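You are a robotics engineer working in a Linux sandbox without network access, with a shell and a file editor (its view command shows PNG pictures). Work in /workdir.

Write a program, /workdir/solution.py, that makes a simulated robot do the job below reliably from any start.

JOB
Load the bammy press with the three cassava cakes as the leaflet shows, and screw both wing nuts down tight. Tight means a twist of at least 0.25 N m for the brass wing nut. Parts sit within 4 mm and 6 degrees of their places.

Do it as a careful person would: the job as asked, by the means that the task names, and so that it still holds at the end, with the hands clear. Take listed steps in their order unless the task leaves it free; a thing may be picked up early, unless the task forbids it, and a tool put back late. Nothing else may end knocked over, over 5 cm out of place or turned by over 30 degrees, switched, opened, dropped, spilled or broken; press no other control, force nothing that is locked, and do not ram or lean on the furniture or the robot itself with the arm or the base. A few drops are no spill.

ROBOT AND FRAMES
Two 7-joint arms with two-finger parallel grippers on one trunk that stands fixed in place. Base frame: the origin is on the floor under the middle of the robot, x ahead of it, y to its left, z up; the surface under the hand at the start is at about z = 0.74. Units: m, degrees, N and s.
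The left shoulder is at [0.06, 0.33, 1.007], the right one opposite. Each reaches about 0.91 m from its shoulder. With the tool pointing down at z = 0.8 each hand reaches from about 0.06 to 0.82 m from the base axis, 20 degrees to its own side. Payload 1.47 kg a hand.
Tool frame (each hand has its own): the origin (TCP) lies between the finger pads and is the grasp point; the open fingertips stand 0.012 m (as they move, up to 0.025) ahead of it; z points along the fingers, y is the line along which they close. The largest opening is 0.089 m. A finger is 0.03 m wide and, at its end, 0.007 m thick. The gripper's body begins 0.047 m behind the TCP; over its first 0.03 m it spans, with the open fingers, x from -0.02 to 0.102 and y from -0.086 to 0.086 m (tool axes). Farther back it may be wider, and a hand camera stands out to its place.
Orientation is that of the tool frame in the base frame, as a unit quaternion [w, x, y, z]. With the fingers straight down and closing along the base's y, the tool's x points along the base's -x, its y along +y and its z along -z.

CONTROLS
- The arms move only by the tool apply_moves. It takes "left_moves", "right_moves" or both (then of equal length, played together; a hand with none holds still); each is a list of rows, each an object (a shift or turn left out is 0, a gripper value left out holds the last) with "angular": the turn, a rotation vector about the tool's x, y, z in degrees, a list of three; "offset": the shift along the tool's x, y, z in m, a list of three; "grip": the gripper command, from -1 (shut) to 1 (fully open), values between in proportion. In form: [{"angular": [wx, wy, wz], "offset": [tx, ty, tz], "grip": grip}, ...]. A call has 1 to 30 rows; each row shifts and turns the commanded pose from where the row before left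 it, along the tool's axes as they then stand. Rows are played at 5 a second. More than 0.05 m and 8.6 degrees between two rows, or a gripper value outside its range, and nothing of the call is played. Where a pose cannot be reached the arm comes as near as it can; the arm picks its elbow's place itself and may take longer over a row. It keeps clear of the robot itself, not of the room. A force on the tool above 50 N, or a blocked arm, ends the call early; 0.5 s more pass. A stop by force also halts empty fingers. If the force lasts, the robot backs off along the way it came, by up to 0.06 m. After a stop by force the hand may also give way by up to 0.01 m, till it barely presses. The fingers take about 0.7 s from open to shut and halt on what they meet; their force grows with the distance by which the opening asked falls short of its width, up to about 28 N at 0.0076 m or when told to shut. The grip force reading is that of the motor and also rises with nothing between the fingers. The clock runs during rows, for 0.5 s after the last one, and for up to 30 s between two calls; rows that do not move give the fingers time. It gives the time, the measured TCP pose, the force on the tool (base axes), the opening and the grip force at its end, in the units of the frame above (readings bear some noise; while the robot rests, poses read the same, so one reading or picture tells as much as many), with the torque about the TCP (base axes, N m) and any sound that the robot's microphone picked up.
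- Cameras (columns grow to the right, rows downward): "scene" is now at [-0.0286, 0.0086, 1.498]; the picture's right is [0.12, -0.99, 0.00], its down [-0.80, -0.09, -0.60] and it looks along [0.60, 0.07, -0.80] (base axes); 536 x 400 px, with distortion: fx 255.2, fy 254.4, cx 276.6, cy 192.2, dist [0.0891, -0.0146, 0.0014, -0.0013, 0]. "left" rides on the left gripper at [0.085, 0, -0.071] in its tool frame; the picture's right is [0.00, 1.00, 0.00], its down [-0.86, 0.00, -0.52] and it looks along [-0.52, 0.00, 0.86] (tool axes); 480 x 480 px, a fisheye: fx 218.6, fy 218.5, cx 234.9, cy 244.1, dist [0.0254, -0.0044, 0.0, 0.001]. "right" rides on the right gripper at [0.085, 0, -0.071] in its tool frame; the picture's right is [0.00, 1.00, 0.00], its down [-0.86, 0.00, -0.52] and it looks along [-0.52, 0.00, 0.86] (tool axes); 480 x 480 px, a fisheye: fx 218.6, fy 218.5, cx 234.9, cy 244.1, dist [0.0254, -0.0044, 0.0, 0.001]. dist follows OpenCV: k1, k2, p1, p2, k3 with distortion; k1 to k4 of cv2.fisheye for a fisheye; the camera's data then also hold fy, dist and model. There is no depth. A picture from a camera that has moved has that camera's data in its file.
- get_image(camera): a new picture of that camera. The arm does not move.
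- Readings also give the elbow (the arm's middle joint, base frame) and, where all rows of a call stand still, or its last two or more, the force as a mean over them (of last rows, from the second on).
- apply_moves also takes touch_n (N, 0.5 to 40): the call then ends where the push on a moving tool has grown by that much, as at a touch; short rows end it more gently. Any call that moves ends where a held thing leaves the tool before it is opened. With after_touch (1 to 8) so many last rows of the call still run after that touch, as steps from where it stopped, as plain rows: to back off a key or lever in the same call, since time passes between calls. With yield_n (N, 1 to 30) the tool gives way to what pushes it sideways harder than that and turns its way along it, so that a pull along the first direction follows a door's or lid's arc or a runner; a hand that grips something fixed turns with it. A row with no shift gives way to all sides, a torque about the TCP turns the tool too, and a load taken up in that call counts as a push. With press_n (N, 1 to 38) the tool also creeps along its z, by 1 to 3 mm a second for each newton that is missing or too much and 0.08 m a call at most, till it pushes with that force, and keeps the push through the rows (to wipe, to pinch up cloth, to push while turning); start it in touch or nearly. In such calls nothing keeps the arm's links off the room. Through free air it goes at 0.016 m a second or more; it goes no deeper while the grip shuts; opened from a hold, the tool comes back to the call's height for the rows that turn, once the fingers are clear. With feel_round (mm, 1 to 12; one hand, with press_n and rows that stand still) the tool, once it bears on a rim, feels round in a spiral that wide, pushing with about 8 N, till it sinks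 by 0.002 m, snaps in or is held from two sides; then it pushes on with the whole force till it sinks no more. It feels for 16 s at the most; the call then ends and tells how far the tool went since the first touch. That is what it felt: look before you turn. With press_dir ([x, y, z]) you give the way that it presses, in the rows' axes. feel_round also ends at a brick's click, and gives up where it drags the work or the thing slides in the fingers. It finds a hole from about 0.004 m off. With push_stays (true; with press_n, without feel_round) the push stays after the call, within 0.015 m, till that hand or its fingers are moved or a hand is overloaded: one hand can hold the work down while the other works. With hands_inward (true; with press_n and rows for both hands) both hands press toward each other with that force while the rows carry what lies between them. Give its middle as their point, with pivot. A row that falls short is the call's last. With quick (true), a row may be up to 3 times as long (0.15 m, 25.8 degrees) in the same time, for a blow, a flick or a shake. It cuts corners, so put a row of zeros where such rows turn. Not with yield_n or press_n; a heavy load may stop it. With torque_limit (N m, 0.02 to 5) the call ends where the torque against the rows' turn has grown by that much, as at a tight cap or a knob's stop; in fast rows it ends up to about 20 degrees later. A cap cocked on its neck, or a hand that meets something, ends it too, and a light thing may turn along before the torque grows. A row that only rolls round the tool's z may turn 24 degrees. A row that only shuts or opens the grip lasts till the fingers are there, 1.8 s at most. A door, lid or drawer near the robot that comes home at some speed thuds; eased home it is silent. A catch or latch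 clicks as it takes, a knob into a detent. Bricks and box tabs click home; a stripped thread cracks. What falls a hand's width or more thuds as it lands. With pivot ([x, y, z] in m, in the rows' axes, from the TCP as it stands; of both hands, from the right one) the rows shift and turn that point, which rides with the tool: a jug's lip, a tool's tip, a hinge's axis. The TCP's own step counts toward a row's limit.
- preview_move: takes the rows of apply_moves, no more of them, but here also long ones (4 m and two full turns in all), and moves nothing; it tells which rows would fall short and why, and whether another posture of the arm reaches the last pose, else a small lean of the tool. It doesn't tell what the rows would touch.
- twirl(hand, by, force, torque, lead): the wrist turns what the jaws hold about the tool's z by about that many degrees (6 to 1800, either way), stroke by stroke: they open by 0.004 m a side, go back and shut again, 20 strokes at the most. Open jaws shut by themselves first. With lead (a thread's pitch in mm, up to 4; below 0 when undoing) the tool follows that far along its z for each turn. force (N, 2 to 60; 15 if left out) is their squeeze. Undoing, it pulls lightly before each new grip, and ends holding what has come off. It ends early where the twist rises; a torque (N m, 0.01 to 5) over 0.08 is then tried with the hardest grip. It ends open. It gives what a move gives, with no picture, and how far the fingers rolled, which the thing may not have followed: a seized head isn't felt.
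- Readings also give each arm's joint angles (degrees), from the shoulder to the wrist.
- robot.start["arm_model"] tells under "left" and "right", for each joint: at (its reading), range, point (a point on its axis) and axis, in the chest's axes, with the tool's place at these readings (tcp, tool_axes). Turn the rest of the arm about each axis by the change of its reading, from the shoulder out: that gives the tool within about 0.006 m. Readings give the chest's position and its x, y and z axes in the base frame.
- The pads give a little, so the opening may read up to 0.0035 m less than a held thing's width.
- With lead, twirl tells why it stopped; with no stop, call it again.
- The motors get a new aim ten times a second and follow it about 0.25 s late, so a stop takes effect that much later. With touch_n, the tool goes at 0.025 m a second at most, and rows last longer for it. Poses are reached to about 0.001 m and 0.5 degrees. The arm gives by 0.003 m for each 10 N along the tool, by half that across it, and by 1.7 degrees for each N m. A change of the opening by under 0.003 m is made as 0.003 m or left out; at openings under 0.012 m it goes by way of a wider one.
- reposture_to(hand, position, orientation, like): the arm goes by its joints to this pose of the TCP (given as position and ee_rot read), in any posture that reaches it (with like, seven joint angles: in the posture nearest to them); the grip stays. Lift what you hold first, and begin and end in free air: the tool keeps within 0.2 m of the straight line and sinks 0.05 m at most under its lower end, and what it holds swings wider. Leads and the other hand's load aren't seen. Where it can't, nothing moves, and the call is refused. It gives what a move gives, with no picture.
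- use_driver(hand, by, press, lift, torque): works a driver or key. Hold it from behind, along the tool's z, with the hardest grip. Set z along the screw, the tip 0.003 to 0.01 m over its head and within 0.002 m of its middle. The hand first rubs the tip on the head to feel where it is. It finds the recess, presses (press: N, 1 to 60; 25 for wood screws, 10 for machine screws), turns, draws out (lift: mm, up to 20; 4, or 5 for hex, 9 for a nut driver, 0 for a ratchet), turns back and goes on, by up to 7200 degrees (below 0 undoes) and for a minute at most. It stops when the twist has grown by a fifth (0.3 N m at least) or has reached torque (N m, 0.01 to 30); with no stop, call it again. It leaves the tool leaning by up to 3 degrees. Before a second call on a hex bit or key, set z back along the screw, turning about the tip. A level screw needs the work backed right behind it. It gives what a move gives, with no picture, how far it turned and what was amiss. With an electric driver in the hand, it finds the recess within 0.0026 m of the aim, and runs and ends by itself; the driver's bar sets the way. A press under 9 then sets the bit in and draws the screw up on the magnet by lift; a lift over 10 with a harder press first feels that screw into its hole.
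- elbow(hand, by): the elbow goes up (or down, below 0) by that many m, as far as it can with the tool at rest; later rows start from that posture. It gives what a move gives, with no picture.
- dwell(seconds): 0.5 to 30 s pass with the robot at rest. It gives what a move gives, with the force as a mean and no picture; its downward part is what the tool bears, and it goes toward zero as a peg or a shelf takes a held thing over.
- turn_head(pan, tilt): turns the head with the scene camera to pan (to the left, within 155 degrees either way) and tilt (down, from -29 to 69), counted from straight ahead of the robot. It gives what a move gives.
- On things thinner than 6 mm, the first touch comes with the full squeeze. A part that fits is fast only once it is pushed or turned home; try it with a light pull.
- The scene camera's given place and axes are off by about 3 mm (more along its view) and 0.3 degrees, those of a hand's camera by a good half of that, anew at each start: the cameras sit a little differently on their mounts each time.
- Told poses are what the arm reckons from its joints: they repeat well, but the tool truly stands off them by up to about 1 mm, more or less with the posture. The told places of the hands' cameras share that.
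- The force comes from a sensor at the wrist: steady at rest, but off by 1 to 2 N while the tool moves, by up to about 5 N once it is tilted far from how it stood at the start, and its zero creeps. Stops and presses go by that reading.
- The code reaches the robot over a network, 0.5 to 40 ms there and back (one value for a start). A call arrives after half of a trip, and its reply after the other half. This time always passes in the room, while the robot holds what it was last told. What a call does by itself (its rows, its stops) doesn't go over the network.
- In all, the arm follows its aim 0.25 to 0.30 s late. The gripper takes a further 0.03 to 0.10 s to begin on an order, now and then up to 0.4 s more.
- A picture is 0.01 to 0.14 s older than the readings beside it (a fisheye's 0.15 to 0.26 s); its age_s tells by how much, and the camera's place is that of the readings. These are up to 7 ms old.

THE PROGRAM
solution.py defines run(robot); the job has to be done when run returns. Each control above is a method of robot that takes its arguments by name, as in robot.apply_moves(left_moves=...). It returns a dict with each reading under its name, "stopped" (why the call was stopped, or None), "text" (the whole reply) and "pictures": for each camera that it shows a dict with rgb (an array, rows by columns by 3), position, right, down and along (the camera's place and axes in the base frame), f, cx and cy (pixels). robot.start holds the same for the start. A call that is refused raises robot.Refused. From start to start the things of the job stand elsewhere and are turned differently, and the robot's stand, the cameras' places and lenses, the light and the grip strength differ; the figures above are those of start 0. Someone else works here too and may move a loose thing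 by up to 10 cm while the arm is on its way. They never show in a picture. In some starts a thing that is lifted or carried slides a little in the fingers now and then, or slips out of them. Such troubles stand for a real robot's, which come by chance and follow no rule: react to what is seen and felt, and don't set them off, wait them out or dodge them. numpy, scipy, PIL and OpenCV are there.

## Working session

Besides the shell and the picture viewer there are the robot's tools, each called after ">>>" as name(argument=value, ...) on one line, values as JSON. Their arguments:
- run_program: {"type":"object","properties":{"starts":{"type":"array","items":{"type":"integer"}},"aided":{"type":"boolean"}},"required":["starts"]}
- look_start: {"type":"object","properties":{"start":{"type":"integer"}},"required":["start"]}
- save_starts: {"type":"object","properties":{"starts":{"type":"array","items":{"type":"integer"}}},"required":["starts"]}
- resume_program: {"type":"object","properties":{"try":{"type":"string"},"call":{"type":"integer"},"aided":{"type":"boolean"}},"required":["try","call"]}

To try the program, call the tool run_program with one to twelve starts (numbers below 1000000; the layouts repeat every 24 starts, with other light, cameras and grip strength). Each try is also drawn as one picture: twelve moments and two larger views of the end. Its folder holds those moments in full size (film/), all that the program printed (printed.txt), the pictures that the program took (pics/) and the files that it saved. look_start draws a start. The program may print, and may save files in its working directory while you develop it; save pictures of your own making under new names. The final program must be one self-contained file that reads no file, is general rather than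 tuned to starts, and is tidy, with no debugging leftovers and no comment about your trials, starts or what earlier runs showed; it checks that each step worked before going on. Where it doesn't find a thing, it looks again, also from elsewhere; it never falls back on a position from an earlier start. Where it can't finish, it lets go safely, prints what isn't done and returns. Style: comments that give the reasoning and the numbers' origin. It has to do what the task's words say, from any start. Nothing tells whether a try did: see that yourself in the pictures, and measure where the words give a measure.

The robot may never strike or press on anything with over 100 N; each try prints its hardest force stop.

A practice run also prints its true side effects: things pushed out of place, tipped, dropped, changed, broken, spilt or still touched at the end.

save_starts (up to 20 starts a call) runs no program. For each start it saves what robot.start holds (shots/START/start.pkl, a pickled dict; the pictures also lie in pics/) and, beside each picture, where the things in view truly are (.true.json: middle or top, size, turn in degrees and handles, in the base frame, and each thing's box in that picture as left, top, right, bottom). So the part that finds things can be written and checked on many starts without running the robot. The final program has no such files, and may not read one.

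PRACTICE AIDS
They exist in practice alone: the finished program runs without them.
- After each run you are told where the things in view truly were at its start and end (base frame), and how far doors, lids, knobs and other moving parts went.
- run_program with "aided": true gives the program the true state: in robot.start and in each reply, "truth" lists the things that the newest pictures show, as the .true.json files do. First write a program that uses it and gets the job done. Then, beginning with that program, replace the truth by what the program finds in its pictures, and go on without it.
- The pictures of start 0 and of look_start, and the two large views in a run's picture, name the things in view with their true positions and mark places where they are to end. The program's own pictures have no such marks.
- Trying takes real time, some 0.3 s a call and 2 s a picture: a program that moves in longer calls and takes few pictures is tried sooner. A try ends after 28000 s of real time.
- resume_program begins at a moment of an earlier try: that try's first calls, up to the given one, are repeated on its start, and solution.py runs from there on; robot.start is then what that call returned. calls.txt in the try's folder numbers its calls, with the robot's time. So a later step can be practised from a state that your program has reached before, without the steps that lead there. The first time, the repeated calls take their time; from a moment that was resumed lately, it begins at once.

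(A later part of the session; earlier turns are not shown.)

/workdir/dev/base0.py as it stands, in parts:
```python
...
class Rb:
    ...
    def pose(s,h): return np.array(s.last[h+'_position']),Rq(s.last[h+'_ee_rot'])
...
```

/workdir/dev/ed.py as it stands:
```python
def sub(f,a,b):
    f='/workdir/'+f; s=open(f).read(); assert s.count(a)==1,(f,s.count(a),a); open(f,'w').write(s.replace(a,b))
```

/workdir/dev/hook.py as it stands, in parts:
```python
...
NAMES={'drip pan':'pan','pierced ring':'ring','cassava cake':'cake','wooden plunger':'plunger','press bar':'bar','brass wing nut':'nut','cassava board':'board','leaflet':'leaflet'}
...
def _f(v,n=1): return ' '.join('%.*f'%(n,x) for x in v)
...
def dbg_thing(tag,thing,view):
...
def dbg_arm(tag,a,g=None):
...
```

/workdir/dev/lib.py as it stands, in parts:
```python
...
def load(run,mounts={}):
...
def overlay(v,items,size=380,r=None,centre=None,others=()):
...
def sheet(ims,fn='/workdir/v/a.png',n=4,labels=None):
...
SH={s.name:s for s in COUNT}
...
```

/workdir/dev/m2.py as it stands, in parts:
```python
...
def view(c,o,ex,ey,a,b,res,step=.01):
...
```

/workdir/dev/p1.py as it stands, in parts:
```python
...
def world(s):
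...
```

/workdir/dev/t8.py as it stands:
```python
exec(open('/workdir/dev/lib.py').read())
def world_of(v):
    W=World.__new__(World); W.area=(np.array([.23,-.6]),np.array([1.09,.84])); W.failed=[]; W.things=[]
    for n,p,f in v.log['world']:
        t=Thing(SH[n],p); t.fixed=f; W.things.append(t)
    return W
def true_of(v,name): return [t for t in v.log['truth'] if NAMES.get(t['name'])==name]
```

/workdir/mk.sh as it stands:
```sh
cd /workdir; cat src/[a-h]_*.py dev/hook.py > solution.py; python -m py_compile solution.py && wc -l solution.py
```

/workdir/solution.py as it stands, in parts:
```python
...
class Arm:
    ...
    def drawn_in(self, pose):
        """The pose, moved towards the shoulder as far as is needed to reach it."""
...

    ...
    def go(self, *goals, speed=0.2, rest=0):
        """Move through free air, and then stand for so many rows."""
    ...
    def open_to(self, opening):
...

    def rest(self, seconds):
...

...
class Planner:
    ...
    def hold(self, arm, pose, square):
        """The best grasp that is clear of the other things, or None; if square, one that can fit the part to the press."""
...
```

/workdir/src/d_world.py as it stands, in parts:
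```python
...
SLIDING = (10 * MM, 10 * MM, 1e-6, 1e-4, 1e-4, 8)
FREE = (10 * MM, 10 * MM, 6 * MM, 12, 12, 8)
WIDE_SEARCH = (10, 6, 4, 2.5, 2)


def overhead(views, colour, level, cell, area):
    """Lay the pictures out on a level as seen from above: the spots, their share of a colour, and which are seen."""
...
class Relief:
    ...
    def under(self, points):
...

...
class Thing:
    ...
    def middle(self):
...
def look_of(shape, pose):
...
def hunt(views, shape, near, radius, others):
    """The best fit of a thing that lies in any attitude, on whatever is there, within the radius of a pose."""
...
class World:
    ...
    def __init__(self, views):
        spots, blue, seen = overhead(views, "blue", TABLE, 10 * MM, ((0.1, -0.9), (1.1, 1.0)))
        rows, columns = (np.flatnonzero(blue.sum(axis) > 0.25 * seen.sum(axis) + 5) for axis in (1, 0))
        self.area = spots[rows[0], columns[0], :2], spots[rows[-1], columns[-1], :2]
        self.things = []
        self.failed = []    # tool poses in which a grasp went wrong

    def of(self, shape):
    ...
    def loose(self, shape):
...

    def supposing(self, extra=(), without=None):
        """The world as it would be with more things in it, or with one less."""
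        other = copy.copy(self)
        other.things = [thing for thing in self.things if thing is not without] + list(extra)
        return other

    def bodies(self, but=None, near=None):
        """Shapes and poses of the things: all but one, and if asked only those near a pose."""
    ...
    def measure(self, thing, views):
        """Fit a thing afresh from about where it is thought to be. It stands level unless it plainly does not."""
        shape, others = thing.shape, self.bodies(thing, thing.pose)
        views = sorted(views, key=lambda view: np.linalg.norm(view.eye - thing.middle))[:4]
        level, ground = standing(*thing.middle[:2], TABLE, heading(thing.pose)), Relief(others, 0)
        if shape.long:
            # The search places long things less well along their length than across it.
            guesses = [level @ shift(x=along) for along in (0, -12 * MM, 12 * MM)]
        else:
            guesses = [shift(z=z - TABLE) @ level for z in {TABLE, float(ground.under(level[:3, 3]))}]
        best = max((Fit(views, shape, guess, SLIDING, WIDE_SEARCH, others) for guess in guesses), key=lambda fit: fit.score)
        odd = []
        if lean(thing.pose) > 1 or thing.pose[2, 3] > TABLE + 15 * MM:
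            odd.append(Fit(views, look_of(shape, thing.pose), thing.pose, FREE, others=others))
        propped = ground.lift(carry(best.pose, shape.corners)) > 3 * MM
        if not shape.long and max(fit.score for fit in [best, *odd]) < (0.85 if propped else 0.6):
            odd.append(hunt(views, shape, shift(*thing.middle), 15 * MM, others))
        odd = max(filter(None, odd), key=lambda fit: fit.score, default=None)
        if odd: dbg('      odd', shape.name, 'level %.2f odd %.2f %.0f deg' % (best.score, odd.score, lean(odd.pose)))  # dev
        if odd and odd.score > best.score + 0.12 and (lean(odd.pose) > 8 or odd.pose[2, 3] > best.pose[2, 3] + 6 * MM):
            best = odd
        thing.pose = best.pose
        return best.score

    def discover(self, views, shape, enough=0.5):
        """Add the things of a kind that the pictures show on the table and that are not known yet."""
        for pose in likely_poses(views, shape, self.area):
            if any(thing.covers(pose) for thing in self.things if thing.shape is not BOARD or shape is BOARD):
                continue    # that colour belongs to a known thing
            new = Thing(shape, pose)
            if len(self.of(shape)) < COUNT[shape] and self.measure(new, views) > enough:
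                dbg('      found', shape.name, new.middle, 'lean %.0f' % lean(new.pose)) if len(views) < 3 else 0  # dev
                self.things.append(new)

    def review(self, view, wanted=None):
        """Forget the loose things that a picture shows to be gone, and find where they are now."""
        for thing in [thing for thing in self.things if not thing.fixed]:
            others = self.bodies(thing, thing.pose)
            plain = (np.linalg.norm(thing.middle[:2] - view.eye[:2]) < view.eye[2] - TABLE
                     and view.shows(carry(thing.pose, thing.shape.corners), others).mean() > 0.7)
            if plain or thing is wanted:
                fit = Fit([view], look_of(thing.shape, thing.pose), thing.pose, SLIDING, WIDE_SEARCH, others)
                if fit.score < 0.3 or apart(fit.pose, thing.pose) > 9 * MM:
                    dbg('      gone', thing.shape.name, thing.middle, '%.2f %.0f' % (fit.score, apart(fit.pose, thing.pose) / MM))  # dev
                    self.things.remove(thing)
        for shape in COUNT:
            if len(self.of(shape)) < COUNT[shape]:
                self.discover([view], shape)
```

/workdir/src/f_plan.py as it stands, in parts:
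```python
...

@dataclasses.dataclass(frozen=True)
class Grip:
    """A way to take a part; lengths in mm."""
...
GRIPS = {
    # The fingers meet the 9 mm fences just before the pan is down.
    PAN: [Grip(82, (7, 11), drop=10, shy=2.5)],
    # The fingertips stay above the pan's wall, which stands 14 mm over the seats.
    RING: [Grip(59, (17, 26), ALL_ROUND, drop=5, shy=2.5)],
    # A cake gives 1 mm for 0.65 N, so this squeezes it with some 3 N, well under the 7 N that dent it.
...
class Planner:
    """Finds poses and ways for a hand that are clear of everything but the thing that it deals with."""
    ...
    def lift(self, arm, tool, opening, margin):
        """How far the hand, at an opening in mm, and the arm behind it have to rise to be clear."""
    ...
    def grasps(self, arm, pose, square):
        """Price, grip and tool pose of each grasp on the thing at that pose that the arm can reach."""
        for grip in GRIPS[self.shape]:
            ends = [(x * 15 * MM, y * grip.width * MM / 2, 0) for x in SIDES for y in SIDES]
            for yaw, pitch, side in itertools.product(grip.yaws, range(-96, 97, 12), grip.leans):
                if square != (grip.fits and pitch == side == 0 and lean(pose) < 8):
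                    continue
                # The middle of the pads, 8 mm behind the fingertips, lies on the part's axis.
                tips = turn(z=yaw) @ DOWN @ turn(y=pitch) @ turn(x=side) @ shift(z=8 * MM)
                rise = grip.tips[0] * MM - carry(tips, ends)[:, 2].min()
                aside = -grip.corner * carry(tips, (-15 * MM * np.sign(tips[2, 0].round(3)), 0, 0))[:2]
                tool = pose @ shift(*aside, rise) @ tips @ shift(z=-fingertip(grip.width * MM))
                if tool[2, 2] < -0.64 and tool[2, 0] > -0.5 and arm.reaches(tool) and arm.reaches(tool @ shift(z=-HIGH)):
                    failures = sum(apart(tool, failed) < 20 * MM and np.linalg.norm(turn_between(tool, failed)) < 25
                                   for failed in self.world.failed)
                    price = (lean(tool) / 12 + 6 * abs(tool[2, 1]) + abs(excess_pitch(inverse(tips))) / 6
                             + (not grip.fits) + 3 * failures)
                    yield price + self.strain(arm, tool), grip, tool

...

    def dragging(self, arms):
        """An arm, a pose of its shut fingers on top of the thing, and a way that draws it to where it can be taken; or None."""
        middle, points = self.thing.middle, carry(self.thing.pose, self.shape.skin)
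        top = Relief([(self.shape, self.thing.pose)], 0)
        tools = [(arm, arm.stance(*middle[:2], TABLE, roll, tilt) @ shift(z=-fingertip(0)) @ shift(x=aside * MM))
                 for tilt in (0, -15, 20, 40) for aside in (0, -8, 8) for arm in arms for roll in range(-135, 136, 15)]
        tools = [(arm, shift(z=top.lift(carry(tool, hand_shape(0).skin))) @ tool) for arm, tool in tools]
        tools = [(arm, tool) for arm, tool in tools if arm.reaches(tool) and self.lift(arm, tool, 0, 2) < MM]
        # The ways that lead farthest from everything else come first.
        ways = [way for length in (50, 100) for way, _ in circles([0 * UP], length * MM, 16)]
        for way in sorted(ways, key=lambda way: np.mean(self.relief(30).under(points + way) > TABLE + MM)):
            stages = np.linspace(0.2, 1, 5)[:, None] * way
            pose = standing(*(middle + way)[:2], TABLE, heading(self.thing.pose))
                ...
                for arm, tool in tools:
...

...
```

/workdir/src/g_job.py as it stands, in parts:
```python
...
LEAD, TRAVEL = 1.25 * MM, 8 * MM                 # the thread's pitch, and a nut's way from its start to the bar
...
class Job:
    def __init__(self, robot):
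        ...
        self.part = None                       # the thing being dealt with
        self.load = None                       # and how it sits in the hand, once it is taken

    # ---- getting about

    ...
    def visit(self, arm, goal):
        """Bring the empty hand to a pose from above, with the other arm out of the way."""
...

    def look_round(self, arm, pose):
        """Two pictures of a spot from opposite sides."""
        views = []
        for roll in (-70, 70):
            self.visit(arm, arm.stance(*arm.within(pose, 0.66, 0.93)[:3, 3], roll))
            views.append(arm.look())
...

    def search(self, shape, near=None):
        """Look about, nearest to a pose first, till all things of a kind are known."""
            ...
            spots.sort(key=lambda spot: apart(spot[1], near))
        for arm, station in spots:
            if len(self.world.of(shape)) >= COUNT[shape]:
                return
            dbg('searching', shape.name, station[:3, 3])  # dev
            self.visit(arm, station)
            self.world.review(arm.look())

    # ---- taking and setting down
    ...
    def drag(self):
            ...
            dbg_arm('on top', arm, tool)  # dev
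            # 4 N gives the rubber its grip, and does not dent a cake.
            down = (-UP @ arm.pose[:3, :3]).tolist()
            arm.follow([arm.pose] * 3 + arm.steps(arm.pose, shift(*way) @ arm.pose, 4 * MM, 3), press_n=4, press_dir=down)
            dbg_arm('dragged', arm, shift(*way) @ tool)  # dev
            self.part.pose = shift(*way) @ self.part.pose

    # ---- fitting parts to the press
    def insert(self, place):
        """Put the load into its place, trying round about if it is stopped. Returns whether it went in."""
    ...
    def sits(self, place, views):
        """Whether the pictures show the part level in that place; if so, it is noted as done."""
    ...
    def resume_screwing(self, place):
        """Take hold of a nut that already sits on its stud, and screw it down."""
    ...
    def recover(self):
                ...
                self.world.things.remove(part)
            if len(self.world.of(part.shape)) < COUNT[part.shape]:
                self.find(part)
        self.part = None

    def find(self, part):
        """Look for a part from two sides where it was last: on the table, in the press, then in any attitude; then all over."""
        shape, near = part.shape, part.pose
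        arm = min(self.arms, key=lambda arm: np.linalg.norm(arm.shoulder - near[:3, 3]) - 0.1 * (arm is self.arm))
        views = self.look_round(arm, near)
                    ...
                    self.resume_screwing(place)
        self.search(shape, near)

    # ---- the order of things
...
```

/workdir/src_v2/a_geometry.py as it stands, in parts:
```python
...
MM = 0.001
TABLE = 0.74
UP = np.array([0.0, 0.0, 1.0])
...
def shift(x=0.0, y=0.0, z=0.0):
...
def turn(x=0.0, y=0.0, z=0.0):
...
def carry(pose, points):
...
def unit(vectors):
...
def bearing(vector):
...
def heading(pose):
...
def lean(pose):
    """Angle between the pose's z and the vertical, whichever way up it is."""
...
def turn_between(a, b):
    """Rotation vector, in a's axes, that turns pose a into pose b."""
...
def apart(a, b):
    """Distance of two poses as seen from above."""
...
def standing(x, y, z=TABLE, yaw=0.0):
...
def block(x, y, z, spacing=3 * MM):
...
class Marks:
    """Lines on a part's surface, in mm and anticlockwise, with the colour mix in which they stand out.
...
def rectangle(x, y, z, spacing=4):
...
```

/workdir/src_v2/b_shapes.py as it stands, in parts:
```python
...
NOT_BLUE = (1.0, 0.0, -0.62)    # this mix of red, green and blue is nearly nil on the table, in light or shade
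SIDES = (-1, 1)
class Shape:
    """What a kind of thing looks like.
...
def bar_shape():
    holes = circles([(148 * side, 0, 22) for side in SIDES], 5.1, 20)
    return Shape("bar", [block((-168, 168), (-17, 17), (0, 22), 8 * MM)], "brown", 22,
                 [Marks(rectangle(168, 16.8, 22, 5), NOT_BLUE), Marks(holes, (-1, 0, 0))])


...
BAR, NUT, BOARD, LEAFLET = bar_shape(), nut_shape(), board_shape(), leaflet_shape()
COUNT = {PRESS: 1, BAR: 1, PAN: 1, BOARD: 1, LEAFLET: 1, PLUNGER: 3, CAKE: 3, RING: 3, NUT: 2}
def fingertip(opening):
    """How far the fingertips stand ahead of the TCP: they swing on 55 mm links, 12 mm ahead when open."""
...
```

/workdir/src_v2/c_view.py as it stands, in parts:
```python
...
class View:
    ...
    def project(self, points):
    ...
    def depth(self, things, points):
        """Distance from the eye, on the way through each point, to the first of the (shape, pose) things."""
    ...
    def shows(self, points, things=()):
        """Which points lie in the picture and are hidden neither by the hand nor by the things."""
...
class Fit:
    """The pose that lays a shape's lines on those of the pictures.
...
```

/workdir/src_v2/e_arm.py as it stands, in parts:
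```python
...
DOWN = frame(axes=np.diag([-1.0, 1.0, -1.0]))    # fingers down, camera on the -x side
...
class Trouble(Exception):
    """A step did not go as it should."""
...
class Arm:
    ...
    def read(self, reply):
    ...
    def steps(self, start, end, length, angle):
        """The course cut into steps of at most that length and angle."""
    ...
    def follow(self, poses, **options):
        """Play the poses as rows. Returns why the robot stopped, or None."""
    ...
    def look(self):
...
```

```bash
cd /workdir; python - <<'E'
import sys; sys.path.insert(0,'dev')
from ed import sub
# --- world
sub('src/d_world.py','''        self.failed = []    # tool poses in which a grasp went wrong
''','''        self.failed = []    # tool poses in which the fingers did not get what they went for
''')
sub('src/d_world.py','''    def supposing(self''','''    def complete(self, shape):
        return len(self.of(shape)) >= COUNT[shape]

    def failures(self, tool):
        """How often the hand has failed in about that pose."""
        return sum(apart(tool, failed) < 20 * MM and np.linalg.norm(turn_between(tool, failed)) < 25 for failed in self.failed)

    def supposing(self''')
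sub('src/d_world.py','''        odd = []
        if lean(thing.pose)''','''        if ground.under(best.pose[:3, 3]) > best.pose[2, 3] + 6 * MM:
            best.score = 0    # it cannot lie inside another thing
        odd = []
        if lean(thing.pose)''')
sub('src/d_world.py','''            if len(self.of(shape)) < COUNT[shape] and self.measure''','''            if not self.complete(shape) and self.measure''')
sub('src/d_world.py','''    def review(self, view, wanted=None):
        """Forget the loose things that a picture shows to be gone, and find where they are now."""
        for thing in [thing for thing in self.things if not thing.fixed]:
            others = self.bodies(thing, thing.pose)
            plain = (np.linalg.norm(thing.middle[:2] - view.eye[:2]) < view.eye[2] - TABLE
                     and view.shows(carry(thing.pose, thing.shape.corners), others).mean() > 0.7)
            if plain or thing is wanted:
                fit = Fit([view], look_of(thing.shape, thing.pose), thing.pose, SLIDING, WIDE_SEARCH, others)
''','''    def stray(self, view, shape):
        """The place of a patch of the kind's colour that no known thing accounts for, as of a fallen one; or None."""
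        spots, share, _ = overhead([view], shape.colour, TABLE + min(shape.half_width, shape.height) / 2, 3 * MM, self.area)
        known = np.isfinite(view.depth(self.bodies(), spots.reshape(-1, 3))).reshape(share.shape)
        share = cv2.blur(share * (1 - cv2.dilate(np.float32(known), np.ones((3, 3)))), (6, 6))
        return standing(*spots[np.unravel_index(share.argmax(), share.shape)][:2]) if share.max() > 0.5 else None

    def review(self, view, wanted=None):
        """Forget the loose things that a picture shows to be gone, and find where they are now."""
        for thing in [thing for thing in self.things if not thing.fixed]:
            others = self.bodies(thing, thing.pose)
            plain = (np.linalg.norm(thing.middle[:2] - view.eye[:2]) < view.eye[2] - TABLE and lean(thing.pose) < 8
                     and view.shows(carry(thing.pose, thing.shape.corners), others).mean() > 0.7)
            if plain or thing is wanted:
                fit = max((Fit([view], look_of(thing.shape, thing.pose), thing.pose, SLIDING, reaches, others)
                           for reaches in (WIDE_SEARCH, WIDE_SEARCH[2:])), key=lambda fit: fit.score)
''')
sub('src/d_world.py','''            if len(self.of(shape)) < COUNT[shape]:
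                self.discover([view], shape)''','''            if not self.complete(shape):
                self.discover([view], shape)''')
# --- plan
sub('src/f_plan.py','''                    failures = sum(apart(tool, failed) < 20 * MM and np.linalg.norm(turn_between(tool, failed)) < 25
                                   for failed in self.world.failed)
''','')
sub('src/f_plan.py','''+ (not grip.fits) + 3 * failures)''','''+ (not grip.fits) + 3 * self.world.failures(tool))''')
sub('src/f_plan.py','''        tools = [(arm, tool) for arm, tool in tools if arm.reaches(tool) and self.lift(arm, tool, 0, 2) < MM]
''','''        tools = [(arm, tool) for arm, tool in tools
                 if arm.reaches(tool) and not self.world.failures(tool) and self.lift(arm, tool, 0, 2) < MM]
''')
# --- job
sub('src/g_job.py','''            # 4 N gives the rubber its grip, and does not dent a cake.
            down = (-UP @ arm.pose[:3, :3]).tolist()
            arm.follow([arm.pose] * 3 + arm.steps(arm.pose, shift(*way) @ arm.pose, 4 * MM, 3), press_n=4, press_dir=down)
            dbg_arm('dragged', arm, shift(*way) @ tool)  # dev
            self.part.pose = shift(*way) @ self.part.pose
''','''            self.world.failed.append(tool)    # should the part stay where it is, the next try goes otherwise
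            # 4 N gives the rubber its grip, and does not dent a cake. Tips that sink have slid off.
            down, floor = (-UP @ arm.pose[:3, :3]).tolist(), arm.pose[2, 3] - 6 * MM
            for _ in range(4):
                if arm.pose[2, 3] > floor:
                    stage = arm.steps(arm.pose, shift(*way / 4) @ arm.pose, 4 * MM, 3)
                    arm.follow([arm.pose] * 4 + stage, press_n=4, press_dir=down)
                    dbg_arm('dragged', arm, shift(*way) @ tool)  # dev
                    self.part.pose = shift(*way / 4) @ self.part.pose
''')
E
cat > dev/t11.py <<'E'
exec(open('/workdir/dev/t8.py').read())
def dbg(*a): pass
import inspect
for run,name,rng_ in (('028_start128','ring',range(33,53)),('028_start129','ring',range(54,74)),('028_start120','ring',range(41,60))):
    V=load(run); shape=SH[name]; out=[]
    for i in rng_:
        v=V[i]; W=world_of(v); t0=time.time(); p=W.stray(v,shape)
        T=[t for t in true_of(v,name) if not any(np.linalg.norm(o.middle-t['centre'])<.01 for o in W.of(shape))]
        d=min([np.linalg.norm(t['centre'][:2]-p[:2,3]) for t in T] or [9]) if p is not None else None
        out.append('%d:%s/%s'%(i,'-' if p is None else '%.0f'%(d*1e3),','.join('%.0f'%(100*np.linalg.norm(t['centre'][:2]-v.eye[:2])) for t in T)))
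    print(run,' '.join(out),'%.1fs'%(time.time()-t0))
E
python dev/t11.py
```

```text
028_start128 33:24/15 34:32/9 35:24/19 36:37/13 37:-/30 38:8/21 39:48/27 40:-/28 41:22/12 42:7/38 43:-/25 44:10/36 45:799/42 46:23/37 47:-/51 48:926/57 49:-/51 50:-/77 51:844/79 52:-/79 0.0s
028_start129 54:38/24,5 55:41/15,14 56:13/22,16 57:29/7,17 58:30/35,11 59:11/31,15 60:-/46,23 61:668/28,39 62:-/39,22 63:5/15,31 64:45/21,41 65:16/36,33 66:-/40,35 67:14/27,51 68:774/68,46 69:352/64,46 70:-/65,53 71:680/90,69 72:-/90,71 73:-/92,78 0.0s
028_start120 41:-/8 42:-/8 43:-/8 44:-/19 45:-/17 46:-/16 47:-/25 48:94/26 49:-/21 50:-/24 51:-/24 52:725/43 53:838/45 54:-/42 55:787/46 56:788/48 57:790/45 58:-/68 59:693/68 0.0s
```

```bash
cd /workdir; cat > dev/t12.py <<'E'
exec(open('/workdir/dev/t8.py').read())
def dbg(*a): pass
ims=[]
for run,name,ids in (('028_start128','ring',(34,36,39,45,48)),('028_start129','ring',(55,61,64,69,71))):
    V=load(run); shape=SH[name]
    for i in ids:
        v=V[i]; W=world_of(v); p=W.stray(v,shape)
        im=np.clip(v.image,0,255).astype(np.uint8)[...,::-1].copy()
        cv2.circle(im,tuple(v.project(p[:3,3]+UP*.015).round().astype(int)),12,(255,0,255),2)
        ims.append(cv2.resize(im,(300,300),interpolation=cv2.INTER_AREA))
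sheet(ims,n=5)
E
python dev/t12.py
```

```text
(no output)
```

View /workdir/v/a.png

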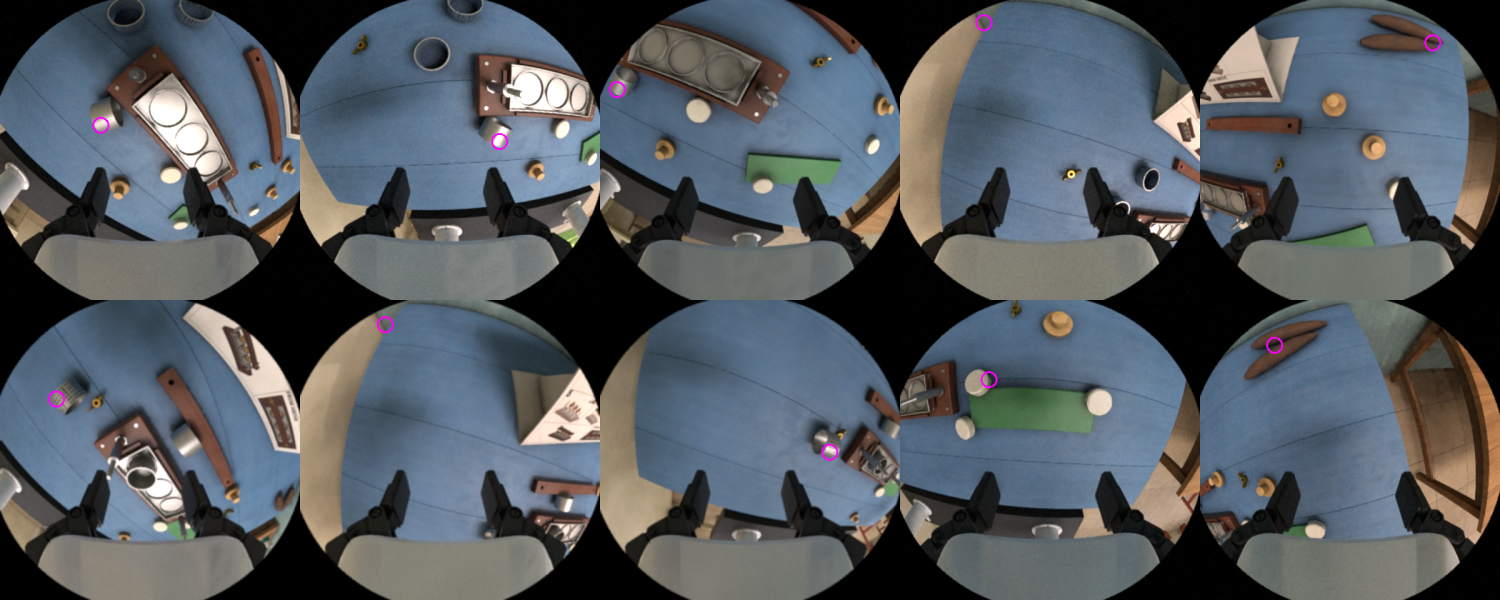

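```bash
cd /workdir; python - <<'E'
import sys; sys.path.insert(0,'dev')
from ed import sub
sub('src/d_world.py','''        spots, share, _ = overhead([view], shape.colour, TABLE + min(shape.half_width, shape.height) / 2, 3 * MM, self.area)
        known = np.isfinite(view.depth(self.bodies(), spots.reshape(-1, 3))).reshape(share.shape)
        share = cv2.blur(share * (1 - cv2.dilate(np.float32(known), np.ones((3, 3)))), (6, 6))
        return standing(*spots[np.unravel_index(share.argmax(), share.shape)][:2]) if share.max() > 0.5 else None
''','''        size, cell = min(shape.half_width, shape.height), 3 * MM
        inner = self.area[0] + 0.04, np.minimum(self.area[1] - 0.04, (REACH, np.inf))
        spots, share, _ = overhead([view], shape.colour, TABLE + size, cell, inner)
        known = np.isfinite(view.depth(self.bodies(), spots.reshape(-1, 3))).reshape(share.shape)
        share = cv2.GaussianBlur(share * (1 - cv2.dilate(np.float32(known), np.ones((3, 3)))), (0, 0), size / cell / 2)
        return standing(*spots[np.unravel_index(share.argmax(), share.shape)][:2]) if share.max() > 0.4 else None
''')
sub('src/d_world.py','''WIDE_SEARCH = (10, 6, 4, 2.5, 2)
''','''WIDE_SEARCH = (10, 6, 4, 2.5, 2)
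REACH = 0.93    # no hand gets to anything that lies farther ahead
''')
sub('src/g_job.py','''        """Two pictures of a spot from opposite sides."""
        views = []
        for roll in (-70, 70):
''','''        """Two pictures of a spot from opposite sides, other ones each time."""
        views = []
        for roll in next(self.sides):
''')
sub('src/g_job.py','''        self.load = None                       # and how it sits in the hand, once it is taken
''','''        self.load = None                       # and how it sits in the hand, once it is taken
        self.sides = itertools.cycle([(-70, 70), (-115, 35), (-35, 115)])    # rolls from which to look at a spot
''')
sub('src/g_job.py','''    def look_round(self, arm, pose):''','''    def nearest_arm(self, pose):
        return min(self.arms, key=lambda arm: np.linalg.norm(arm.shoulder - pose[:3, 3]) - 0.1 * (arm is self.arm))

    def look_round(self, arm, pose):''')
sub('src/g_job.py','''        for arm, station in spots:
            if len(self.world.of(shape)) >= COUNT[shape]:
                return
            dbg('searching', shape.name, station[:3, 3])  # dev
            self.visit(arm, station)
            self.world.review(arm.look())
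''','''        tried = []
        for arm, station in spots:
            if self.world.complete(shape):
                return
            dbg('searching', shape.name, station[:3, 3])  # dev
            self.visit(arm, station)
            view = arm.look()
            self.world.review(view)
            stray = None if shape.long or self.world.complete(shape) else self.world.stray(view, shape)
            if stray is not None and all(apart(stray, other) > 30 * MM for other in tried):
                tried.append(stray)
                self.world.track_down(self.look_round(self.nearest_arm(stray), stray), Thing(shape, stray), 40 * MM)
''')
sub('src/d_world.py','''    def stray(self''','''    def track_down(self, views, thing, radius):
        """Add a thing if it is seen to lie in any attitude near where it was. Returns whether it is."""
        fit = hunt(views, thing.shape, thing.pose, radius, self.bodies(near=thing.pose))
        dbg('   hunted', thing.shape.name, fit and ('%.2f' % fit.score, fit.pose[:3, 3] * 1e3, 'lean %.0f' % lean(fit.pose)))  # dev
        if fit and fit.score > 0.5:
            thing.pose = fit.pose
            self.things.append(thing)
            dbg_thing('hunted', thing, views[-1])  # dev
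        return thing in self.things

    def stray(self''')
sub('src/g_job.py','''            if len(self.world.of(part.shape)) < COUNT[part.shape]:
                self.find(part)
        self.part = None
''','''            if not self.world.complete(part.shape):
                self.find(part)
            if not self.world.complete(part.shape):
                raise Trouble(f"the {part.shape.name} is not found")    # it might lie in the way of whatever came next
        self.part = None
''')
s=open('src/g_job.py').read()
a=s.index('        arm = min(self.arms, key=lambda arm: np.linalg.norm(arm.shoulder - near'); b=s.index('        self.search(shape, near)\n')
s=s[:a]+'''        views = self.look_round(self.nearest_arm(near), near)
        self.world.discover(views, shape)
        places = [place for place in self.vacant if place.shape is shape is self.vacant[0].shape]
        if self.world.complete(shape) or shape is not NUT and any(self.sits(place, views) for place in places):
            return
        if self.world.track_down(views, part, 60 * MM) and shape is NUT:
            for place in places:
                if apart(part.pose, place.pose) < 4 * MM and part.middle[2] > place.pose[2, 3] - TRAVEL:
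                    self.resume_screwing(place)
'''+s[b:]
open('src/g_job.py','w').write(s)
E
python dev/t11.py; python - <<'E'
exec(open('/workdir/dev/t8.py').read())
def dbg(*a): pass
# nuts and others: remove one from the world and see whether stray finds it
V=load('028_start124')
for name in ('nut','plunger','cake','ring'):
    out=[]
    for v in V[16:60]:
        W=world_of(v); sh=SH[name]; L=sorted(W.loose(sh),key=lambda t:apart(t.pose,v.pose))
        if not L or v.log['tag'] not in('examine','look_round','search','advance') or v.eye[2]<.93: continue
        p0=W.stray(v,sh); t=L[0]; W.things.remove(t); p=W.stray(v,sh)
        if apart(t.pose,v.pose)<.25: out.append('%s%s'%('-' if p is None else '%.0f'%(1e3*apart(p,t.pose)),'' if p0 is None else '!'))
    print(name,' '.join(out))
E
```

```text
028_start128 33:5/15 34:4/9 35:2/19 36:5/13 37:-/30 38:4/21 39:6/27 40:-/28 41:8/12 42:19/38 43:-/25 44:9/36 45:-/42 46:25/37 47:-/51 48:-/57 49:-/51 50:-/77 51:-/79 52:-/79 0.0s
028_start129 54:20/24,5 55:8/15,14 56:20/22,16 57:6/7,17 58:6/35,11 59:33/31,15 60:-/46,23 61:-/28,39 62:-/39,22 63:14/15,31 64:2/21,41 65:28/36,33 66:-/40,35 67:17/27,51 68:-/68,46 69:-/64,46 70:-/65,53 71:-/90,69 72:-/90,71 73:-/92,78 0.0s
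028_start120 41:-/8 42:-/8 43:-/8 44:-/19 45:-/17 46:-/16 47:-/25 48:81/26 49:-/21 50:-/24 51:-/24 52:-/43 53:-/45 54:-/42 55:-/46 56:-/48 57:-/45 58:-/68 59:-/68 0.0s
nut 3 - 6 6 7 6 - 6 4 5 3 3
plunger 7 5 4 8 17 4 6 6 7 -
cake 1 1 0 - 1! - - - 57
ring - - - - - -
```

```bash
cd /workdir; for r in 124 131; do echo $r; awk '/DROP nut/{f=1} f' runs/028_start$r/debug.txt | grep -v "pic \|odd\|align\|stroke\|tighten" | cut -c1-175 | tail -n +1 | grep -A16 -m1 "LIES nut.*tilt \(9\|10\)" ; done
```

```text
124
LIES nut -173 96 8 tilt 102 pics 156 157
      found nut [0.49 0.05 0.75] lean 79
   measured 0.68 nut 491.2 47.1 749.3 yaw -57.6 lean 78 | err -0.8 1.1 1.3 yaw 122 tilt 102
   on top #956 t 1330 w 0.0 sq 20.4 F 0.0 -0.4 1.0 T 0.07 0.00 -0.01 err -0.8 -0.4 -1.5 | -0.0 0.0 -0.2 stopped in row 10 (right hand): the force on the t 
   dragged #957 t 1334 w 0.0 sq 20.1 F 0.2 -0.5 1.0 T 0.10 0.02 -0.02 err -0.7 0.5 -12.9 | -0.0 0.0 -0.2  
!! TROUBLE no nut can be taken
LIES nut -173 96 8 tilt 102 pics 159 160
      found nut [0.49 0.05 0.75] lean 80
   measured 0.65 nut 491.6 48.0 748.1 yaw -58.9 lean 77 | err -0.4 2.0 0.1 yaw 121 tilt 102
   on top #980 t 1373 w 0.0 sq 20.4 F -0.1 -0.5 0.9 T 0.09 -0.01 -0.01 err -0.3 0.1 -0.3 | -0.4 0.3 -0.1 stopped in row 10 (right hand): the force on the t 
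   dragged #981 t 1376 w 0.0 sq 20.8 F 0.0 -0.3 0.8 T 0.05 0.00 -0.01 err -0.0 0.9 -12.1 | -0.3 0.2 -0.1  
!! TROUBLE no nut can be taken
LIES nut -172 96 8 tilt 102 pics 162 163
      found nut [0.49 0.05 0.75] lean 79
   measured 0.72 nut 492.1 48.5 749.2 yaw -61.1 lean 75 | err 0.1 1.5 1.2 yaw 119 tilt 102
   on top #1004 t 1414 w 0.0 sq 20.2 F -0.2 -0.4 1.1 T 0.07 0.00 -0.01 err 0.1 -0.1 -1.7 | -0.2 -0.1 -0.1 stopped in row 10 (right hand): the force on the t 
   dragged #1005 t 1418 w 0.0 sq 20.6 F -0.1 -0.5 0.8 T 0.09 -0.01 -0.01 err 0.1 -0.1 -13.6 | -0.1 -0.1 -0.1  
131
LIES nut -212 -52 8 tilt 102 pics 127 128
      found nut [ 0.64 -0.09  0.75] lean 84
== nut [ 0.64 -0.08  0.75] right  lean 9 cost 14.6 1111.4
   measured 0.62 nut 639.2 -92.3 748.4 yaw -25.8 lean 81 | err 0.2 0.7 0.4 yaw -26 tilt 102
!! TROUBLE the nut lies otherwise than was thought
   measured 0.64 nut 639.3 -92.5 749.9 yaw -25.2 lean 81 | err 0.3 0.5 1.9 yaw -26 tilt 102
   on top #798 t 1153 w 0.0 sq 22.6 F -0.1 -0.2 0.9 T 0.05 0.01 0.01 err 0.2 0.2 -1.9 | -0.0 -0.0 0.3 stopped in row 10 (right hand): the force on the t 
   dragged #799 t 1157 w 0.0 sq 22.6 F -0.5 0.2 4.6 T 0.12 0.08 -0.01 err -0.0 1.4 0.1 | 0.1 -0.1 0.3  
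!! TROUBLE no nut can be taken
LIES nut -210 -79 8 tilt 102 pics 133 134
      found nut [ 0.67 -0.09  0.75] lean 79
   measured 0.66 nut 665.5 -90.3 751.0 yaw -27.4 lean 74 | err -0.5 0.7 3.0 yaw -28 tilt 102
   on top #820 t 1192 w 0.0 sq 22.5 F 0.3 0.0 0.6 T 0.03 0.03 0.00 err 0.3 0.0 -2.9 | -0.1 -0.1 -0.0 stopped in row 10 (right hand): the force on the t 
   dragged #821 t 1195 w 0.0 sq 22.3 F 0.2 0.1 0.8 T -0.01 0.02 0.00 err -0.5 0.2 -13.4 | 0.0 -0.3 -0.0  
!! TROUBLE no nut can be taken
LIES nut -213 -79 8 tilt 102 pics 136 137
      found nut [ 0.67 -0.09  0.75] lean 80
```

```bash
cd /workdir; python - <<'E'
import sys; sys.path.insert(0,'dev')
from ed import sub
sub('src/b_shapes.py','''    return Shape("bar", [block((-168, 168), (-17, 17), (0, 22), 8 * MM)], "brown", 22,
                 [Marks(rectangle(168, 16.8, 22, 5), NOT_BLUE), Marks(holes, (-1, 0, 0))])
''','''    bar = Shape("bar", [block((-168, 168), (-17, 17), (0, 22), 8 * MM)], "brown", 22,
                [Marks(rectangle(168, 16.8, 22, 5), NOT_BLUE), Marks(holes, (-1, 0, 0))])
    bar.fallen = Shape("bar", bar.solids, outlined=bar.solids)
    return bar
''')
sub('src/d_world.py','''        propped = ground.lift''','''        if shape is BAR and best.score < 0.8:
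            on_its_side = level @ shift(0, shape.height / 2, shape.half_width) @ turn(x=90)
            odd += [Fit(views, shape.fallen, on_its_side @ shift(x=along), SLIDING, WIDE_SEARCH, others)
                    for along in (0, -12 * MM, 12 * MM)]
        propped = ground.lift''')
sub('src/f_plan.py','''        """Price, grip and tool pose of each grasp on the thing at that pose that the arm can reach."""
        for grip in GRIPS[self.shape]:
''','''        """Price, grip and tool pose of each grasp on the thing at that pose that the arm can reach."""
        for grip in [] if lies_flat(self.shape, pose) else GRIPS[self.shape]:
''')
sub('src/f_plan.py','''@dataclasses.dataclass
class Hold:''','''def lies_flat(shape, pose):
    """A nut or bar on its side has one of the faces by which it is gripped on the table."""
    return shape in (NUT, BAR) and lean(pose) > 60


@dataclasses.dataclass
class Hold:''')
sub('src/f_plan.py','''    def dragging(self, arms):
''','''    def toppling(self, arms):
        """Like dragging, for a thing on its side: drawn by the top edge of its underside, it tips over onto that."""
        pose = self.thing.pose
        # The bar is the same either way up.
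        for pose in [pose, pose @ shift(z=self.shape.height) @ turn(x=180)][:1 + self.shape.long]:
            edge = carry(pose, self.shape.half_width * unit(pose[2, :3] * (1, 1, 0)))
            way = 28 * MM * unit(-pose[:3, 2] * (1, 1, 0))
            landed = standing(*(edge + 0.7 * way)[:2], TABLE, heading(pose))
            for arm, side in itertools.product(arms, SIDES):
                # The shut tips are 14 mm thick; a third of that lies on the thing.
                tool = shift(*(edge + 2.5 * MM * unit(way))) @ turn(z=bearing(way) + 90 * side) @ DOWN @ shift(z=-fingertip(0))
                if (self.relief(2).lift(carry(landed, self.shape.skin)) < MM and not self.world.failures(tool)
                        and all(arm.reaches(at) and self.lift(arm, at, 0, 2) < MM for at in (tool, shift(*way[:2], -10 * MM) @ tool))):
                    return arm, tool, way
        return None

    def dragging(self, arms):
''')
sub('src/f_plan.py','''        middle, points = self.thing.middle, carry''','''        plan = lies_flat(self.shape, self.thing.pose) and self.toppling(arms)
        if plan:
            return plan
        middle, points = self.thing.middle, carry''')
E
grep -n "LIES bar" runs/028_start12[57]/debug.txt | head -4
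cat > dev/t13.py <<'E'
exec(open('/workdir/dev/t8.py').read())
import re
class R: pass
r=R(); r.start=pickle.load(open('/workdir/shots/0/start.pkl','rb')); J=Job(r)
def dbg(*a): pass
for run,name in (('028_start125','bar'),('028_start127','bar'),('028_start124','nut'),('028_start131','nut'),('028_start123','bar'),('028_start126','bar')):
    l=[l for l in open(f'/workdir/runs/{run}/debug.txt') if re.match('LIES '+name,l)]; l=([x for x in l if re.search('tilt (9|10)',x)] or l)[0]
    a,b=map(int,l.split()[-2:]); V=load(run); vs=[V[a],V[b]]; W=world_of(vs[0]); sh=SH[name]; before=list(W.things)
    W.discover(vs,sh); new=[t for t in W.things if t not in before]
    for t in new:
        tr=min(true_of(vs[0],name),key=lambda x:np.linalg.norm(x['centre']-t.middle)); sc=W.measure(t,vs)
        d=Planner(W,t).dragging(J.arms) if lean(t.pose)>60 else None
        print(run,name,'score %.2f'%sc,(t.middle-tr['centre'])*1e3,'lean %.0f'%lean(t.pose),tr['tilt'],t.middle,d and (d[0].side,d[1][:3,3],d[2]*1e3,lean(d[1])))
    if not new: print(run,'nothing',l)
E
python dev/t13.py
```

```text
runs/028_start125/debug.txt:291:LIES bar 15 -118 17 tilt 90 pics 86 87
runs/028_start125/debug.txt:306:LIES bar 15 -118 17 tilt 90 pics 92 93
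runs/028_start125/debug.txt:323:LIES bar 18 -127 17 tilt 90 pics 98 99
runs/028_start125/debug.txt:340:LIES bar 17 -126 17 tilt 90 pics 104 105
028_start125 bar score 0.90 [ 1.1172  0.2788 -0.0469] lean 87 90 [0.7071 0.2353 0.757 ] ('left', array([0.7194, 0.2378, 0.7988]), array([27.4267,  5.6368,  0.    ]), np.float64(0.0))
028_start127 nothing LIES bar -8 -285 17 tilt 90 pics 127 128

028_start124 nut score 0.73 [ 0.1262 -0.0581  0.5799] lean 80 102 [0.4921 0.0459 0.7486] ('right', array([0.4921, 0.0459, 0.7844]), array([-19.1342,  46.194 ,   0.    ]), np.float64(8.537736462515939e-07))
028_start131 nut score 0.64 [-0.428   0.7181 -0.2281] lean 85 102 [ 0.6386 -0.0923  0.7478] None
028_start123 bar score 0.99 [1.2509 1.2263 0.    ] lean 0 180 [0.6853 0.0692 0.751 ] None
028_start126 bar score 0.92 [0.8192 0.4823 0.    ] lean 0 0 [0.8238 0.2085 0.751 ] None
```

```bash
cd /workdir; cat > dev/t14.py <<'E'
exec(open('/workdir/dev/t8.py').read())
import re
class R: pass
r=R(); r.start=pickle.load(open('/workdir/shots/0/start.pkl','rb')); J=Job(r)
def dbg(*a): pass
ims=[]
for run,name in (('028_start124','nut'),('028_start131','nut'),('028_start127','bar')):
    l=[l for l in open(f'/workdir/runs/{run}/debug.txt') if re.match('LIES '+name,l)]; l=([x for x in l if re.search('tilt (9|10)',x)] or l)[0]
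    a,b=map(int,l.split()[-2:]); V=load(run); vs=[V[a],V[b]]; W=world_of(vs[0]); sh=SH[name]; before=list(W.things)
    if name=='bar':
        for i in range(a,min(a+8,len(V))):
            W=world_of(V[i]); W.things=[t for t in W.things if t.shape is not BAR]; W.discover([V[i]],BAR); print(i,[(t.middle,lean(t.pose)) for t in W.of(BAR)],[t['centre'] for t in true_of(V[i],'bar')])
        ims.append(overlay(V[a],[],r=240)); continue
    W.discover(vs,sh); t=[t for t in W.things if t not in before][0]; P=Planner(W,t); pose=t.pose
    ims.append(overlay(vs[0],[(NUT.fallen,pose)],r=70))
    edge = carry(pose, sh.half_width * unit(pose[2, :3] * (1, 1, 0))); way = 28 * MM * unit(-pose[:3, 2] * (1, 1, 0))
    landed = standing(*(edge + 0.7 * way)[:2], TABLE, heading(pose)); print(run,edge,way,'landed',P.relief(2).lift(carry(landed,sh.skin)))
    for arm, side in itertools.product(J.arms, SIDES):
        tool = shift(*(edge + 2.5 * MM * unit(way))) @ turn(z=bearing(way) + 90 * side) @ DOWN @ shift(z=-fingertip(0))
        print([(arm.reaches(at),round(arm.roll(at)),round(P.lift(arm, at, 0, 2)*1e3)) for at in (tool, shift(*way[:2], -10 * MM) @ tool)])
sheet(ims,n=3)
E
python dev/t14.py
```

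```text
028_start124 [0.4998 0.0514 0.7618] [0.0232 0.0156 0.    ] landed 9.536743172944284e-09
[(np.True_, 83, -22), (np.True_, 83, 53)]
[(np.True_, -97, -22), (np.True_, -97, 55)]
[(np.False_, 156, -22), (np.False_, 153, 53)]
[(np.True_, -24, -22), (np.True_, -27, 55)]
028_start131 [ 0.6428 -0.0828  0.7602] [0.0118 0.0254 0.    ] landed 9.536743172944284e-09
[(np.True_, 132, 21), (np.True_, 130, 44)]
[(np.True_, -48, 5), (np.True_, -50, 20)]
[(np.False_, -170, 21), (np.False_, -172, 44)]
[(np.False_, 10, 5), (np.True_, 8, 20)]
127 [(array([0.8709, 0.1159, 0.757 ]), np.float64(89.99999999951037))] [[0.871, 0.112, 0.757]]
128 [] [[0.871, 0.112, 0.757]]
129 [] [[0.871, 0.112, 0.757]]
130 [(array([0.8709, 0.1099, 0.757 ]), np.float64(89.99999999747446))] [[0.871, 0.112, 0.757]]
131 [] [[0.871, 0.112, 0.757]]
132 [] [[0.871, 0.112, 0.757]]
133 [(array([0.8713, 0.1114, 0.757 ]), np.float64(89.99999999672846))] [[0.871, 0.112, 0.757]]
134 [] [[0.871, 0.112, 0.757]]
```

View /workdir/v/a.png

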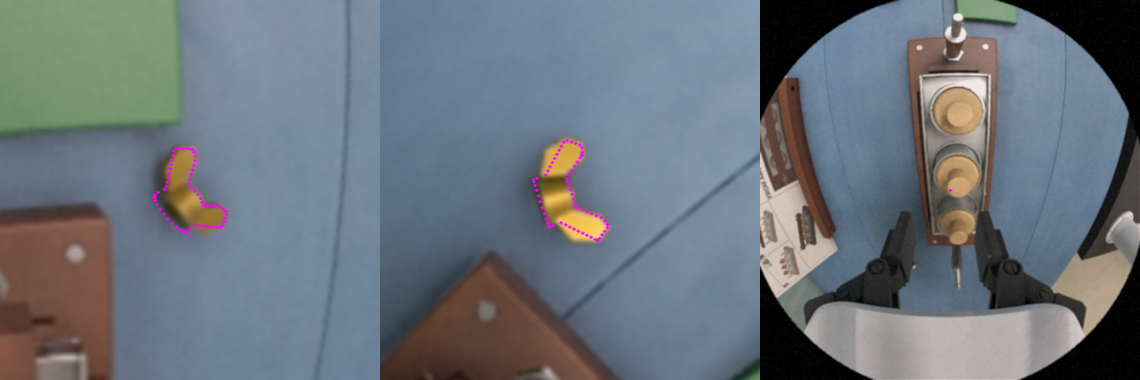

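```bash
cd /workdir; cat > dev/stress2.py <<'E'

# ---- dev: drop nuts and the bar on their sides
DROPPED=set()
_carry=Job.carry_to
def carry_to(self,planner,tool):
    place=self.vacant[0]; arm=self.arm
    if traceback.extract_stack()[-2].name=='insert' and place not in DROPPED and place.shape in (BAR,NUT):
        DROPPED.add(place); opts=[]; grip=self.load.hold.grip
        for s in (-68,68):
            for dx,dy in itertools.product((0,-.05,.05,-.1),(0,-.05,.05,-.1,.1)):
                t=shift(dx,dy)@arm.pose@turn(x=s); pts=carry(t@self.load.held,self.part.shape.skin)
                up=max(planner.lift(arm,t,grip.width+8,10),planner.relief(10).lift(pts))+.006; t=shift(z=up)@t
                if arm.reaches(t,.04) and arm.reaches(shift(z=.12)@t,.03) and planner.relief(40).under(pts).max()<TABLE+MM and abs(arm.roll(t))<120: opts.append((t[2,3]+.05*np.hypot(dx,dy),t))
        if opts:
            t=min(opts,key=lambda o:o[0])[1]; high=arm.drawn_in(shift(z=1.0-arm.pose[2,3])@arm.pose)
            arm.go(high,arm.drawn_in(shift(z=1.0-t[2,3])@t),t,speed=.15)
            dbg('DROP',place.shape.name,'height %.0f'%((t[2,3]-TABLE)*1e3))
            arm.open_to((grip.width+14)*MM); arm.rest(.5); self.part.pose=standing(*t[:2,3],TABLE,heading(t@self.load.held)); self.load=None
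            arm.go(arm.drawn_in(shift(z=1.0-t[2,3])@t),high)
            raise Trouble('forced drop')
    _carry(self,planner,tool)
Job.carry_to=carry_to
_round=Job.look_round
def look_round(self,arm,pose):
    views=_round(self,arm,pose); seen={}
    if self.part and traceback.extract_stack()[-2].name=='find':
        for v in views:
            for t in v.truth or []:
                if NAMES.get(t['name'])==self.part.shape.name and not any(o.shape is self.part.shape and np.linalg.norm(o.middle-t['centre'])<.004 for o in self.world.things):
                    seen['%s tilt %.0f'%(_f(np.array(t['centre'])*1e3,0),t['tilt'])]=1
        dbg('LIES',self.part.shape.name,' / '.join(seen) or 'unseen','pics',views[0].n,views[1].n)
    return views
Job.look_round=look_round
_fill=Job.fill
def fill(self,place):
    try: _fill(self,place)
    except Trouble as t:
        dbg('FAILED',t); raise
    if place in DROPPED: dbg('RECOVERED',place.shape.name)
Job.fill=fill
E
sh mk.sh; cat dev/stress2.py >> solution.py; python -m py_compile solution.py; python -m pyflakes solution.py 2>&1 | head; cat dev/sum.py | head -40
```

```text
1764 solution.py
python3.13: No module named pyflakes
import sys,re
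# compact view of a debug file
for run in sys.argv[1:]:
    print('#####',run); out=[]; n=0
    for l in open(f'/workdir/runs/{run}/debug.txt'):
        l=l.strip(); w=l.split()
        if not w or w[0] in('world','over','down','shut','measure','align','calibrated','seated','STOPPED','closing','odd'): continue
        if w[0]=='pic': n=w[1]
        elif w[0]=='==': out.append('\n'+f'p{n} '+re.sub(r' lean 0| cost 0\.\d|square|\s+0\.74| \d+\.\d+$','',l[3:]))
        elif w[0]=='measured':
            m=re.search(r'lean (\d+).*err (\S+) (\S+) (\S+) .*tilt (\d+)',l)
            if m and (float(w[1])<.65 or max(abs(float(m[i])) for i in(2,3,4))>3 or m[1]!='0' or m[5]!='0'): out.append(f'm{w[1]}({m[2]},{m[3]},{m[4]};{m[1]}/{m[5]})')
            elif not m and float(w[1])<.65: out.append(f'm{w[1]}')
        elif w[0]=='held':
            v=[float(x) for x in w[3:6]+w[7:10]]; t=[float(x) for x in w[12:15]] if 'true-thought' in l else [0]
            if float(w[1])<.6 or max(map(abs,v[:3]))>2 or max(map(abs,t))>3.5 or max(map(abs,v[3:]))>3: out.append(f'h{w[1]}({",".join(w[3:6])};{",".join(w[7:10])}'+(f' T{",".join(w[12:15])};{w[16]}' if len(t)>1 else '')+')')
        elif w[0] in('lowered','pressed','pulled'): m=re.search(r'err \S+ \S+ (\S+)',l); out.append({'lowered':'z','pressed':'P','pulled':'U'}[w[0]]+m[1])
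        elif w[0]=='set': out.append('setdown')
        elif w[0]=='seated?':
            x=[float(v) for v in re.findall(r'-?\d+\.\d*(?:e-?\d+)?',l)]
            out.append('?%.2f(%.1f,%.1f)'%tuple(x[:3])+(' free%.2f z%.1f l%.0f'%(x[5],x[8],x[9]) if x[5]>x[0]+.08 else ''))
        elif w[0]=='stroke': out.append('s'+('!'+w[1] if 'stopped' in l else ''))
        elif w[0]=='tighten': out.append('T'+l.split(' T ')[1].split()[2])
        else: out.append('<'+re.sub(r'did not get where it was sent|stopped in row|; the commanded.*|TROUBLE|\(\w+ hand\): the','',l)[:90]+'>')
    print(re.sub(r'(T-?0\.0\d )+','T.. ',re.sub(r'(?<= )(s )+','s.. ',' '.join(out))))
```

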